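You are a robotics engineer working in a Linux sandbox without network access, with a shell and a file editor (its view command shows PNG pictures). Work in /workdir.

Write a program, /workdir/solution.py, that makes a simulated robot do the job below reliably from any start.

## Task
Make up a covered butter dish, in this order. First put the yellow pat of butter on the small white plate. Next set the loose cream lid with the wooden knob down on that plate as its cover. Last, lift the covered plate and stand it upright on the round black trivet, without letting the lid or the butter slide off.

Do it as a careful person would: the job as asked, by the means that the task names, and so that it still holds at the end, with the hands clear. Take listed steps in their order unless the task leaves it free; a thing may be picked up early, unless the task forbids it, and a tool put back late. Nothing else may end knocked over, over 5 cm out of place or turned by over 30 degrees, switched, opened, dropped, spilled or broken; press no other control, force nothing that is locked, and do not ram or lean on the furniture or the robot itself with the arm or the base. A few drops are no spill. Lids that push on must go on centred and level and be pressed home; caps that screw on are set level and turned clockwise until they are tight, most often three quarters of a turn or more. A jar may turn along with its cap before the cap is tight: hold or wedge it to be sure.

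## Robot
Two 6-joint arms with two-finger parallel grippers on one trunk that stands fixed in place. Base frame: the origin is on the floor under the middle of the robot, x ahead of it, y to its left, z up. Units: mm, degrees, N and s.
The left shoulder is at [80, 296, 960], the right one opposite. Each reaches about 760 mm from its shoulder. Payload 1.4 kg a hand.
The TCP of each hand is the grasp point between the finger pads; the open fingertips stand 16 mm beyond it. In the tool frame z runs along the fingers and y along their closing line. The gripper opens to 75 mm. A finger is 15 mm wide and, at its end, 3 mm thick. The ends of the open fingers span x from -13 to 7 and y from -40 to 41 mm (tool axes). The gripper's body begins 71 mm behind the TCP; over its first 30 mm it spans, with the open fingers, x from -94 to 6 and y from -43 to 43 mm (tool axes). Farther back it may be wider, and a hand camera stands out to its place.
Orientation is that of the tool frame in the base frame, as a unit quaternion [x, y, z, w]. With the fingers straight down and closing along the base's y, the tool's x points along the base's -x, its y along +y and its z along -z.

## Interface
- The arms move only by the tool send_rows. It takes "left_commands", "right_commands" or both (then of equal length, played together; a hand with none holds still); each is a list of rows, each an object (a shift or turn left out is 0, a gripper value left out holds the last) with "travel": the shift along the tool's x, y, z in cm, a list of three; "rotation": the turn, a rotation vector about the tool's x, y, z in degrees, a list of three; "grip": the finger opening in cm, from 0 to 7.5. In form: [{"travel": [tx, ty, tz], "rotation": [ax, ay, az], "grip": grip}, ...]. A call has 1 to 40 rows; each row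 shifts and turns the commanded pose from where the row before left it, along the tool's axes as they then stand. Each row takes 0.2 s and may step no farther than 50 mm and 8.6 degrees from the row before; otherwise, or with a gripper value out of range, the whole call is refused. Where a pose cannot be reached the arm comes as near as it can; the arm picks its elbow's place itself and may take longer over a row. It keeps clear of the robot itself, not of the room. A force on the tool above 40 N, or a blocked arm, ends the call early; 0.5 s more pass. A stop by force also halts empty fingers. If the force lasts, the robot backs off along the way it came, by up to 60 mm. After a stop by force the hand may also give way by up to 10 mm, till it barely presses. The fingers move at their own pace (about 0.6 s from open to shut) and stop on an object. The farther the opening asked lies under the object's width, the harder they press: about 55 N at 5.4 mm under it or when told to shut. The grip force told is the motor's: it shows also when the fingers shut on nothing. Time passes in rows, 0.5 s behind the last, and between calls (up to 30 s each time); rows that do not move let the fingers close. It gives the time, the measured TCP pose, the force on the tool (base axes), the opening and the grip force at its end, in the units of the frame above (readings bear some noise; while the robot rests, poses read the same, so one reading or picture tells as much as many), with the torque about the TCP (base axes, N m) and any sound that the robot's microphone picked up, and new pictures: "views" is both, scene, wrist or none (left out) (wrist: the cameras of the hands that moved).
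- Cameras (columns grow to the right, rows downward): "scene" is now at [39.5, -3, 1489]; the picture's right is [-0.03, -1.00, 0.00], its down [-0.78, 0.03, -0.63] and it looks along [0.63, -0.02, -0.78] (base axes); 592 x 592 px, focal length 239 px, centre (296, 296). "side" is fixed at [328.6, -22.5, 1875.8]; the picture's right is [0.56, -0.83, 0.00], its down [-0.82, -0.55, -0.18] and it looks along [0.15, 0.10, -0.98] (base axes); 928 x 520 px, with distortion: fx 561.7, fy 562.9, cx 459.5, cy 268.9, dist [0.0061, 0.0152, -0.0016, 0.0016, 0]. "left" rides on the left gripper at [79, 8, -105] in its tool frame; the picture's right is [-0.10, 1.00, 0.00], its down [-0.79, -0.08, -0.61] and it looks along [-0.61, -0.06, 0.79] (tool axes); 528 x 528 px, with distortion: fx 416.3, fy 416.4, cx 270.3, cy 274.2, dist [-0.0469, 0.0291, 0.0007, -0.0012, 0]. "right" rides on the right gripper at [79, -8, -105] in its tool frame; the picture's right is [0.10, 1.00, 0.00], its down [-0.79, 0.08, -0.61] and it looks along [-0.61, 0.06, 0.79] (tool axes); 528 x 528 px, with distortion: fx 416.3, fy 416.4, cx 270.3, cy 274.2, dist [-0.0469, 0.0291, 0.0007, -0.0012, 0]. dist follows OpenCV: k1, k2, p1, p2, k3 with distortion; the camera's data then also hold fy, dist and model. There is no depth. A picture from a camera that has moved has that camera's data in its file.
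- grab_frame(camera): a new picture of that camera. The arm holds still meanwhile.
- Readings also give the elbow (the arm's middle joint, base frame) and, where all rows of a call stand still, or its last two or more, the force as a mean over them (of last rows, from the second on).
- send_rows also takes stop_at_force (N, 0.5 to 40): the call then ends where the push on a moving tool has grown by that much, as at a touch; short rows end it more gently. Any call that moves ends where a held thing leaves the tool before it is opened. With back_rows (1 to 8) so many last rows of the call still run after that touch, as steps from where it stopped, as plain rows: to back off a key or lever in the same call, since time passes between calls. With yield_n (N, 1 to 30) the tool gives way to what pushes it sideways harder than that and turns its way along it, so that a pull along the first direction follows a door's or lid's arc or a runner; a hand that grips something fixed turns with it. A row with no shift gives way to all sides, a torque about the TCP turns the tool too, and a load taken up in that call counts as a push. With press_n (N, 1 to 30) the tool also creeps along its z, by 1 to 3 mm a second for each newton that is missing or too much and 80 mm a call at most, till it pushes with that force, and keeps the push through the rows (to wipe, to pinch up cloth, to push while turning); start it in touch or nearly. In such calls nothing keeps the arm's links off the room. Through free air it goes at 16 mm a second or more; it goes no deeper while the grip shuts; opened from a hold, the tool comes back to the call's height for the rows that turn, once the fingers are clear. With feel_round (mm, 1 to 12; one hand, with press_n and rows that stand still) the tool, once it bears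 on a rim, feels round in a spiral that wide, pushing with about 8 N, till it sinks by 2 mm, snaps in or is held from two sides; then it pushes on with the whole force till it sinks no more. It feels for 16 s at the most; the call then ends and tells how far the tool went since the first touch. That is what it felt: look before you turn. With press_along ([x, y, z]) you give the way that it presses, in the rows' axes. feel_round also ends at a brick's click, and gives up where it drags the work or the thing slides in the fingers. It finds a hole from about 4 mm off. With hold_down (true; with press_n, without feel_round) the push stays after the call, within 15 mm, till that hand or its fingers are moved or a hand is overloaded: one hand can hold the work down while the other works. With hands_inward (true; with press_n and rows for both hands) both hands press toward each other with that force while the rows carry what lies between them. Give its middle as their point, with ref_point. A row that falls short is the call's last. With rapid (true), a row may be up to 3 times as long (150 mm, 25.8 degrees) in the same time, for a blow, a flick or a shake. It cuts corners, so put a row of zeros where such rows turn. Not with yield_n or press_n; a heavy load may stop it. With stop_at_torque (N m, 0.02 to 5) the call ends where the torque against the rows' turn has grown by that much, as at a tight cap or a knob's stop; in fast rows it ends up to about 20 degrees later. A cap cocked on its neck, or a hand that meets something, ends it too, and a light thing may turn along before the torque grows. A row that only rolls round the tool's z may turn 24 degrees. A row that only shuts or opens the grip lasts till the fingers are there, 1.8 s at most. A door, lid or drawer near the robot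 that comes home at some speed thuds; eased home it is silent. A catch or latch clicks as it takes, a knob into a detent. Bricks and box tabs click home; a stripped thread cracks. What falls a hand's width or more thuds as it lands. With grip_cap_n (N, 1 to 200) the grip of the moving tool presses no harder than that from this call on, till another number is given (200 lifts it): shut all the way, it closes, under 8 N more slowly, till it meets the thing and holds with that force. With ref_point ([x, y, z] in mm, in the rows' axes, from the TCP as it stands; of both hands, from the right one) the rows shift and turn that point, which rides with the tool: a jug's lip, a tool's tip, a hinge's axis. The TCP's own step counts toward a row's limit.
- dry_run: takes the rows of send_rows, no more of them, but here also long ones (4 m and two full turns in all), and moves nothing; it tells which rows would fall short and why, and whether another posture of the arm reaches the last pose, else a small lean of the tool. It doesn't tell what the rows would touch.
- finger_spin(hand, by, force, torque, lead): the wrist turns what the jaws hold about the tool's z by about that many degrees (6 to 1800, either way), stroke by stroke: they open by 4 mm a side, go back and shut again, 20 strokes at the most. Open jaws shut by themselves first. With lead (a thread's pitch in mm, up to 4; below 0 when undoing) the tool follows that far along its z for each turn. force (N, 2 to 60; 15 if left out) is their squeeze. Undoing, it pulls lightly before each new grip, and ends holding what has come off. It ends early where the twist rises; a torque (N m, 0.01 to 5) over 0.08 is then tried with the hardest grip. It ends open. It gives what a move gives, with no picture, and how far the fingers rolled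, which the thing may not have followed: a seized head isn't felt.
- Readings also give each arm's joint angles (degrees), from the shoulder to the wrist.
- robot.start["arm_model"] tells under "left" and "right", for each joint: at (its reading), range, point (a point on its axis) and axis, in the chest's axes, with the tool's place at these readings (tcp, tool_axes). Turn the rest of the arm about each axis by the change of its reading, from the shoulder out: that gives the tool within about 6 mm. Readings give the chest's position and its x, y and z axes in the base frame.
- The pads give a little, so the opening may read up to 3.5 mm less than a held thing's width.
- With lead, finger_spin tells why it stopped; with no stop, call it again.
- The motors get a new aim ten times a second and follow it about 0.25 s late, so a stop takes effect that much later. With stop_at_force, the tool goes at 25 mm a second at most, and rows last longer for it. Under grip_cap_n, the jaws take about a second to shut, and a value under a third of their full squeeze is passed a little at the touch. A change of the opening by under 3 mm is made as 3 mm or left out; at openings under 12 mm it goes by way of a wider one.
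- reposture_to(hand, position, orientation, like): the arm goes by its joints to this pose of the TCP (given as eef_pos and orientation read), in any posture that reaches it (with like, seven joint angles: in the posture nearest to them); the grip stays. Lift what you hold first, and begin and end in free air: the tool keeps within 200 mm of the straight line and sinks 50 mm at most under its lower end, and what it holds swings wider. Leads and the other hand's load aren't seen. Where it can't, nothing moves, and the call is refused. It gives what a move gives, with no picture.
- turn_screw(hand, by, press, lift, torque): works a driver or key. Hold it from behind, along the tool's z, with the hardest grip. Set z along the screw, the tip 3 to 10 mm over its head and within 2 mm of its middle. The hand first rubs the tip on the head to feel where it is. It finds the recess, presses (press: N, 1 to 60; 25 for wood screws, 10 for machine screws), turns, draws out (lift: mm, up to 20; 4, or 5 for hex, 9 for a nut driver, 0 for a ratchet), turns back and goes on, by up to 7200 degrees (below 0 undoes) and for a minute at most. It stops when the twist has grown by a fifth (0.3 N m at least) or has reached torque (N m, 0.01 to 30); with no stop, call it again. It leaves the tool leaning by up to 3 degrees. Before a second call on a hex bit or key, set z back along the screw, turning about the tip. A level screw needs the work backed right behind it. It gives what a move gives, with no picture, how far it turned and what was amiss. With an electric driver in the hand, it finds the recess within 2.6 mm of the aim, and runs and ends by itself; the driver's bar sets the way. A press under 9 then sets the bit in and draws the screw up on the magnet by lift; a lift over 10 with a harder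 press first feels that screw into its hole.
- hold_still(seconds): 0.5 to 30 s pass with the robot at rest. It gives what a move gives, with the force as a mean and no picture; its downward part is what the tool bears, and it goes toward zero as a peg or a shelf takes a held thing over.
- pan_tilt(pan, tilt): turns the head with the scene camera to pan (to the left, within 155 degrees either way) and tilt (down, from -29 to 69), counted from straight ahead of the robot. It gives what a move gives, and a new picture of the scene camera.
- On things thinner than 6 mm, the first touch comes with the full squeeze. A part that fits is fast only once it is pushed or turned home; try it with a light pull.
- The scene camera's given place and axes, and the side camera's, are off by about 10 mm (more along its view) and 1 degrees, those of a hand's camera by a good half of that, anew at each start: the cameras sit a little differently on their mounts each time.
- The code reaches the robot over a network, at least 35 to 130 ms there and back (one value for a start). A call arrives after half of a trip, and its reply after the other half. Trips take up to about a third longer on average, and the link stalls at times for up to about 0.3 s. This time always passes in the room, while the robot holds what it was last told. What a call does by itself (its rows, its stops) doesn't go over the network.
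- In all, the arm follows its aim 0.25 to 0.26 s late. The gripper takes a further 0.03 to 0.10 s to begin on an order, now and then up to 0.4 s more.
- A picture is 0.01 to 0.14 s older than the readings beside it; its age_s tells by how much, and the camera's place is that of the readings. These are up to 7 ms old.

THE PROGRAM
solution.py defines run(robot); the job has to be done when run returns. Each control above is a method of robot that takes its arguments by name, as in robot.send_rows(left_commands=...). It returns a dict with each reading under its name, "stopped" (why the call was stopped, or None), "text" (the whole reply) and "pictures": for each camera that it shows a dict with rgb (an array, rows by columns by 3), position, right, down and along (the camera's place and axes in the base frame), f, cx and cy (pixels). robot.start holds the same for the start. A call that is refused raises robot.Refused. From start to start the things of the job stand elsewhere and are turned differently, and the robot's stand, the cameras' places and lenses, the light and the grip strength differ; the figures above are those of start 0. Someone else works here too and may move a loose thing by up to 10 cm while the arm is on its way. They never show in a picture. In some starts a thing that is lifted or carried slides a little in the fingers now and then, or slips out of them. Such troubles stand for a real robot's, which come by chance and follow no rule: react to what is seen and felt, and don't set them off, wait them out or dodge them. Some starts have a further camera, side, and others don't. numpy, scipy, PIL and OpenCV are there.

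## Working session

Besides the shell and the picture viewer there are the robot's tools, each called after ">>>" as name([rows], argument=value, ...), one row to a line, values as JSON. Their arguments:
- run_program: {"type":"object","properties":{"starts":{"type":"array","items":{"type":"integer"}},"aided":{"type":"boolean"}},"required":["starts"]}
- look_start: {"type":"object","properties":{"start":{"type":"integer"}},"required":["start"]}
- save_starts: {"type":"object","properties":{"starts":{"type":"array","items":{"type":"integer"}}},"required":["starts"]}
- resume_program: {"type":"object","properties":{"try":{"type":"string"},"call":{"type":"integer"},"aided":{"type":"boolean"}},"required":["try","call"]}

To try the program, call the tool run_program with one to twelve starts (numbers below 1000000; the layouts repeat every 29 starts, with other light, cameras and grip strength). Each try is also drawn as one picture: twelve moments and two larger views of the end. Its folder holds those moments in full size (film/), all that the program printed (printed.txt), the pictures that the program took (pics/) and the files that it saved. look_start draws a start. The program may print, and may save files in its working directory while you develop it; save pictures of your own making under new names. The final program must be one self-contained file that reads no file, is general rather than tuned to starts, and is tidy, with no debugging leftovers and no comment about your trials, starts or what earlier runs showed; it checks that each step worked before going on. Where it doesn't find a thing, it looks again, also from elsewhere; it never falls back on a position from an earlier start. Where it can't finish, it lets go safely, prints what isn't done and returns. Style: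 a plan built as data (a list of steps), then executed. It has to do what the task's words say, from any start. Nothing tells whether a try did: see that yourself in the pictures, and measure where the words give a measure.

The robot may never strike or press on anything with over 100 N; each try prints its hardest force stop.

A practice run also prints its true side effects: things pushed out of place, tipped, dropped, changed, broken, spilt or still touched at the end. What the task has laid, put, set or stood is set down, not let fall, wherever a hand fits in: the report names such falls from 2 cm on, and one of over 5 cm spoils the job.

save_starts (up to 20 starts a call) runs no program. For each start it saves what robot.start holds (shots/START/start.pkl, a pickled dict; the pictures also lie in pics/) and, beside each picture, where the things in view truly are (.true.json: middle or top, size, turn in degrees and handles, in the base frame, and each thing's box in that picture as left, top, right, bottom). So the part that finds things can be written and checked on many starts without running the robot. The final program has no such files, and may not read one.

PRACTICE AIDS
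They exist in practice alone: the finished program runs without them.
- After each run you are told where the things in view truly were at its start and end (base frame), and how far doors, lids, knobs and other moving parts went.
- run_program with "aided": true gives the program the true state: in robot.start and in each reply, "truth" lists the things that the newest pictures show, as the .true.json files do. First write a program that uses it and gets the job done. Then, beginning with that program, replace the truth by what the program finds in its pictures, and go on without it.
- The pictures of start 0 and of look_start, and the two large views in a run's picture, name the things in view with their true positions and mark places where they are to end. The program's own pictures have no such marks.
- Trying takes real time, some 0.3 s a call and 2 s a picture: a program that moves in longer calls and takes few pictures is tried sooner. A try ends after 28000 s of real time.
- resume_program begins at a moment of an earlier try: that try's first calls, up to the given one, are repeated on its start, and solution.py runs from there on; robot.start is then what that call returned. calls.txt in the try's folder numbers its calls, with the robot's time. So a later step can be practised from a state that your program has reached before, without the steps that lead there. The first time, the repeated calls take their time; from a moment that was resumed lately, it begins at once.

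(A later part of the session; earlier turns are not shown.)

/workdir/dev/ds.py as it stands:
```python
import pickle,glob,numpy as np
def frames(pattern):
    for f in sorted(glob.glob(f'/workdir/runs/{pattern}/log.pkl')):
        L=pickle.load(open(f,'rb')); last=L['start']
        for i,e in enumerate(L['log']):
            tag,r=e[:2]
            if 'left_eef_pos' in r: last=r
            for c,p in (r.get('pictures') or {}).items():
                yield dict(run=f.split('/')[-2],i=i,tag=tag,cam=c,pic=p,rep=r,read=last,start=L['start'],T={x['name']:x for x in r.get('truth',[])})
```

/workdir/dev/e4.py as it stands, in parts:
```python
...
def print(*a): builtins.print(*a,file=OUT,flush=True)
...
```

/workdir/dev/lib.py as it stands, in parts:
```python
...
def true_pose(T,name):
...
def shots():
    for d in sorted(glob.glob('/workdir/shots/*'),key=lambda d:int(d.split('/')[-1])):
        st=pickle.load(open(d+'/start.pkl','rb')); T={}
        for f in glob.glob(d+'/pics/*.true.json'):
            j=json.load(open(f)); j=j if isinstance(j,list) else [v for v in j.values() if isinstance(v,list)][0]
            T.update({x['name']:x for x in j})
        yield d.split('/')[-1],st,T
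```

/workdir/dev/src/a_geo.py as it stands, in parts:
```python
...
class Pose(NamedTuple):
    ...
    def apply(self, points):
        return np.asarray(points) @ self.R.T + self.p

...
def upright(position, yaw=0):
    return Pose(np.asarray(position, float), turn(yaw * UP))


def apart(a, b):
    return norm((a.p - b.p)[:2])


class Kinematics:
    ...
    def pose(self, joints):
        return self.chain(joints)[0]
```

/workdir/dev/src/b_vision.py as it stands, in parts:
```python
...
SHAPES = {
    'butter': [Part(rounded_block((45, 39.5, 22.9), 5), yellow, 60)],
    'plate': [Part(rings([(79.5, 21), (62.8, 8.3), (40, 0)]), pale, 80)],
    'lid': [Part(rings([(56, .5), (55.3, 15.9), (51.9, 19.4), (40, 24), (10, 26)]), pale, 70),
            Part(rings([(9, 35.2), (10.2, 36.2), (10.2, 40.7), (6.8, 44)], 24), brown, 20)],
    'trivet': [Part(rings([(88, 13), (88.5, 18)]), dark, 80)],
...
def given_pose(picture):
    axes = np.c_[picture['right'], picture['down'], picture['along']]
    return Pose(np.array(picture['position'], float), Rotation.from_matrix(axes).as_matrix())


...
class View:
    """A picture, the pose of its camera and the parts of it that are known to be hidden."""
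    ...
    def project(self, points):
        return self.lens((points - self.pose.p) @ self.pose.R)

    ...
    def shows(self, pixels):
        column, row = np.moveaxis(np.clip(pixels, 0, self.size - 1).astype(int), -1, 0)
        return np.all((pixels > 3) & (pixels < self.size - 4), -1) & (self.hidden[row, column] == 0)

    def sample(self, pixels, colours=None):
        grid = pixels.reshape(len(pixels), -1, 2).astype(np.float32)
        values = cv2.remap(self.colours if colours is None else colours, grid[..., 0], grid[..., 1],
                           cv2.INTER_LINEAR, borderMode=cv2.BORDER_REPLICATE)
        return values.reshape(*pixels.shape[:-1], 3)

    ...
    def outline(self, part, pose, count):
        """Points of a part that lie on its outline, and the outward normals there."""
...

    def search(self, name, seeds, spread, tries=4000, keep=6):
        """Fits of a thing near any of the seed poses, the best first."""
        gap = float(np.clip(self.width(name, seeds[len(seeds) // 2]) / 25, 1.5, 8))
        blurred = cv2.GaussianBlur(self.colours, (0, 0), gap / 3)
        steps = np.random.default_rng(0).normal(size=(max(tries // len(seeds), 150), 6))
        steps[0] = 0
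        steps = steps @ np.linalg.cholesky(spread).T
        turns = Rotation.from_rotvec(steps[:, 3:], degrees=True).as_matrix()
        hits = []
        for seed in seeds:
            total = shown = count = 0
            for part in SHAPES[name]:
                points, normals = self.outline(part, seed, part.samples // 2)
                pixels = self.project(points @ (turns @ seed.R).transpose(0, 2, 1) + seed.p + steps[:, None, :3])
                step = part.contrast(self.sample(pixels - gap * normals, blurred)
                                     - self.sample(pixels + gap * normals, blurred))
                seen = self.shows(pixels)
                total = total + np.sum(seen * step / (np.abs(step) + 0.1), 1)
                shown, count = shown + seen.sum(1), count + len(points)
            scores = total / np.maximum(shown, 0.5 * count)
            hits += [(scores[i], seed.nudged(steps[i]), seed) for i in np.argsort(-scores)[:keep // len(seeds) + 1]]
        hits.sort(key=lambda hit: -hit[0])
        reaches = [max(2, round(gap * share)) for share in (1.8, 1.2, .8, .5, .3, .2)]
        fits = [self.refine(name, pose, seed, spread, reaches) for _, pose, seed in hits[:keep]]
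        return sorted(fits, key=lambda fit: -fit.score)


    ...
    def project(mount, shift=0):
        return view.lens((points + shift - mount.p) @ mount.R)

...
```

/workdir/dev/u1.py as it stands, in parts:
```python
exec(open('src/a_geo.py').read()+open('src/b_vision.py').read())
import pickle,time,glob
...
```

View /workdir/pics/m.png

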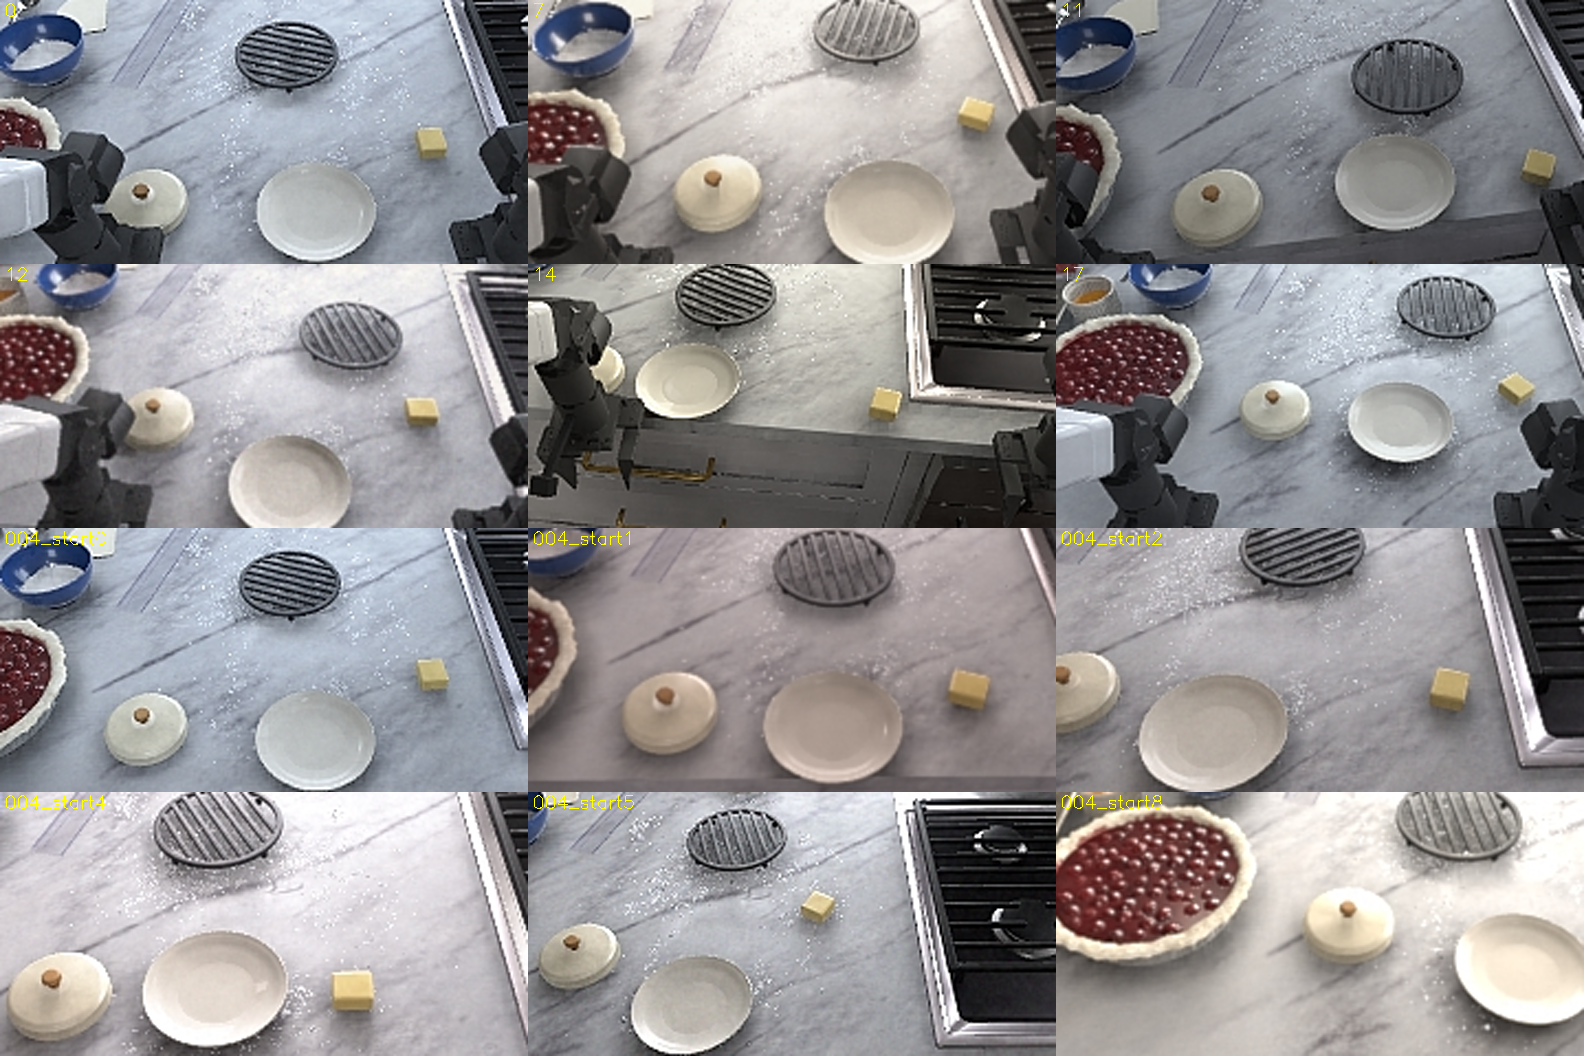

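```bash
cd /workdir/dev; python - <<'E'
import re
s=open('src/b_vision.py').read()
old=s[s.index("            total = shown = count = 0\n"):s.index("            hits += [(scores")]
new='''            scores = 0
            for part in SHAPES[name]:
                points, normals = self.outline(part, seed, part.samples // 2)
                pixels = self.project(points @ (turns @ seed.R).transpose(0, 2, 1) + seed.p + steps[:, None, :3])
                step = part.contrast(self.sample(pixels - gap * normals, blurred)
                                     - self.sample(pixels + gap * normals, blurred))
                shown = self.shows(pixels)
                scores += np.sum(shown * step / (np.abs(step) + 0.1), 1) / np.maximum(shown.sum(1), len(points) / 2)
'''
s=s.replace(old,new)
s=s.replace('''    def search(self''','''    def tint(self, part, pose):
        """The colour just inside a part's outline, less the colour around it."""
        pixels = self.project(pose.apply(self.outline(part, pose, part.samples)[0]))
        middle, medians = pixels.mean(0), []
        for scales in ((.6, .75), (1.3, 1.5)):
            ring = np.concatenate([middle + scale * (pixels - middle) for scale in scales])
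            colours = self.sample(ring)[self.shows(ring)]
            medians.append(np.median(colours, 0) if len(colours) > 8 else np.full(3, np.nan))
        return medians[0] - medians[1]

    def search(self''')
open('src/b_vision.py','w').write(s)
E
cat > u2.py <<'E'
from lib import *
from ds import frames
D=[(n,st['pictures']['scene'],T) for n,st,T in shots()]+[(f['run'],f['pic'],f['T']) for f in frames('004_*') if f['tag']=='survey']
ok={n:[] for n in SHAPES}; no={n:[] for n in SHAPES}
for n,pic,T in D:
    v=View('scene',pic,given_pose(pic))
    for name in SHAPES:
        seeds=[upright([x,y,910],yaw) for x in range(350,901,100) for y in range(-550,551,100) for yaw in ((0,45) if name=='butter' else (0,))]
        fits=v.search(name,seeds,np.diag([45,45,5,.5,.5,15 if name=='butter' else .1])**2,40000,20)
        tp=true_pose(T,name)
        if tp is None: continue
        good=[f for f in fits if apart(f.pose,tp)<45]; bad=[f for f in fits if apart(f.pose,tp)>=45]
        if good: ok[name].append(np.r_[good[0].score,np.concatenate([v.tint(p,good[0].pose) for p in SHAPES[name]])])
        else: print('miss',n,name)
        for f in bad:
            if f.score>0.42: no[name].append(np.r_[f.score,np.concatenate([v.tint(p,f.pose) for p in SHAPES[name]]),f.pose.p[:2]])
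pickle.dump((ok,no),open('tints.pkl','wb'))
for name in SHAPES:
    a=np.array(ok[name]); print(name,'true'); print(np.percentile(a,[0,10,50,90,100],axis=0))
    b=np.array(no[name]); lo,hi=a.min(0)[1:]-.08,a.max(0)[1:]+.08; m=np.all((b[:,1:-2]>lo)&(b[:,1:-2]<hi),1); print('false',len(b),m.sum()); c=b[m]; print(c[np.argsort(-c[:,0])][:6])
E
python u2.py
```

```text
miss 2 lid
miss 5 lid
miss 6 lid
miss 13 lid
miss 14 lid
butter true
[[ 0.55 -0.07  0.32  0.02]
 [ 0.6  -0.04  0.32  0.08]
 [ 0.73  0.05  0.38  0.09]
 [ 0.82  0.15  0.42  0.1 ]
 [ 0.84  0.21  0.43  0.11]]
false 174 3
[[  0.51   0.26   0.38   0.18 931.2  513.61]
 [  0.51   0.27   0.38   0.19 932.88 514.42]
 [  0.42   0.28   0.28   0.11 916.34 206.33]]
plate true
[[ 0.62  0.06  0.05 -0.02]
 [ 0.76  0.1   0.07  0.02]
 [ 0.89  0.14  0.08  0.02]
 [ 0.9   0.22  0.08  0.03]
 [ 0.91  0.36  0.09  0.03]]
false 369 77
[[   0.58    0.06    0.      0.    864.42 -435.89]
 [   0.57    0.18   -0.     -0.    673.51 -567.51]
 [   0.57    0.1     0.01   -0.01  808.35 -327.14]
 [   0.56    0.2    -0.     -0.    674.91 -568.39]
 [   0.56    0.13    0.04    0.01  729.29  565.99]
 [   0.56    0.06    0.01    0.    775.49  604.16]]
lid true
[[ 0.31 -0.17  0.01  0.01 -0.46  0.05  0.01]
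 [ 0.55 -0.01  0.13  0.03 -0.44  0.17  0.11]
 [ 0.76  0.06  0.13  0.04 -0.39  0.21  0.14]
 [ 0.85  0.14  0.14  0.04 -0.31  0.25  0.15]
 [ 0.86  0.3   0.15  0.04  0.11  0.25  0.16]]
false 262 81
[[   0.64    0.21    0.01   -0.01   -0.05   -0.01    0.02  573.97 -311.12]
 [   0.63    0.21    0.01   -0.01   -0.05   -0.01    0.02  572.28 -309.89]
 [   0.59   -0.18    0.      0.01   -0.23    0.02    0.01  975.11 -275.56]
 [   0.56    0.34    0.18    0.09   -0.02   -0.01   -0.01  838.38  450.19]
 [   0.56   -0.15    0.03    0.11   -0.2     0.06    0.14  589.97  635.38]
 [   0.52    0.12   -0.01    0.     -0.27    0.08    0.18  527.18  422.64]]
trivet true
[[ 0.57 -0.71 -0.03 -0.01]
 [ 0.82 -0.66 -0.02 -0.01]
 [ 0.88 -0.5  -0.    0.  ]
 [ 0.9  -0.4   0.01  0.01]
 [ 0.91 -0.32  0.04  0.02]]
false 243 96
[[   0.55   -0.3     0.      0.    820.55 -379.04]
 [   0.55   -0.3     0.      0.    821.7  -379.83]
 [   0.54   -0.31    0.      0.    818.13 -378.56]
 [   0.52   -0.31   -0.01    0.01  774.29 -429.05]
 [   0.52   -0.35    0.      0.    756.54 -443.56]
 [   0.51   -0.51    0.02    0.01  897.54  586.9 ]]
```

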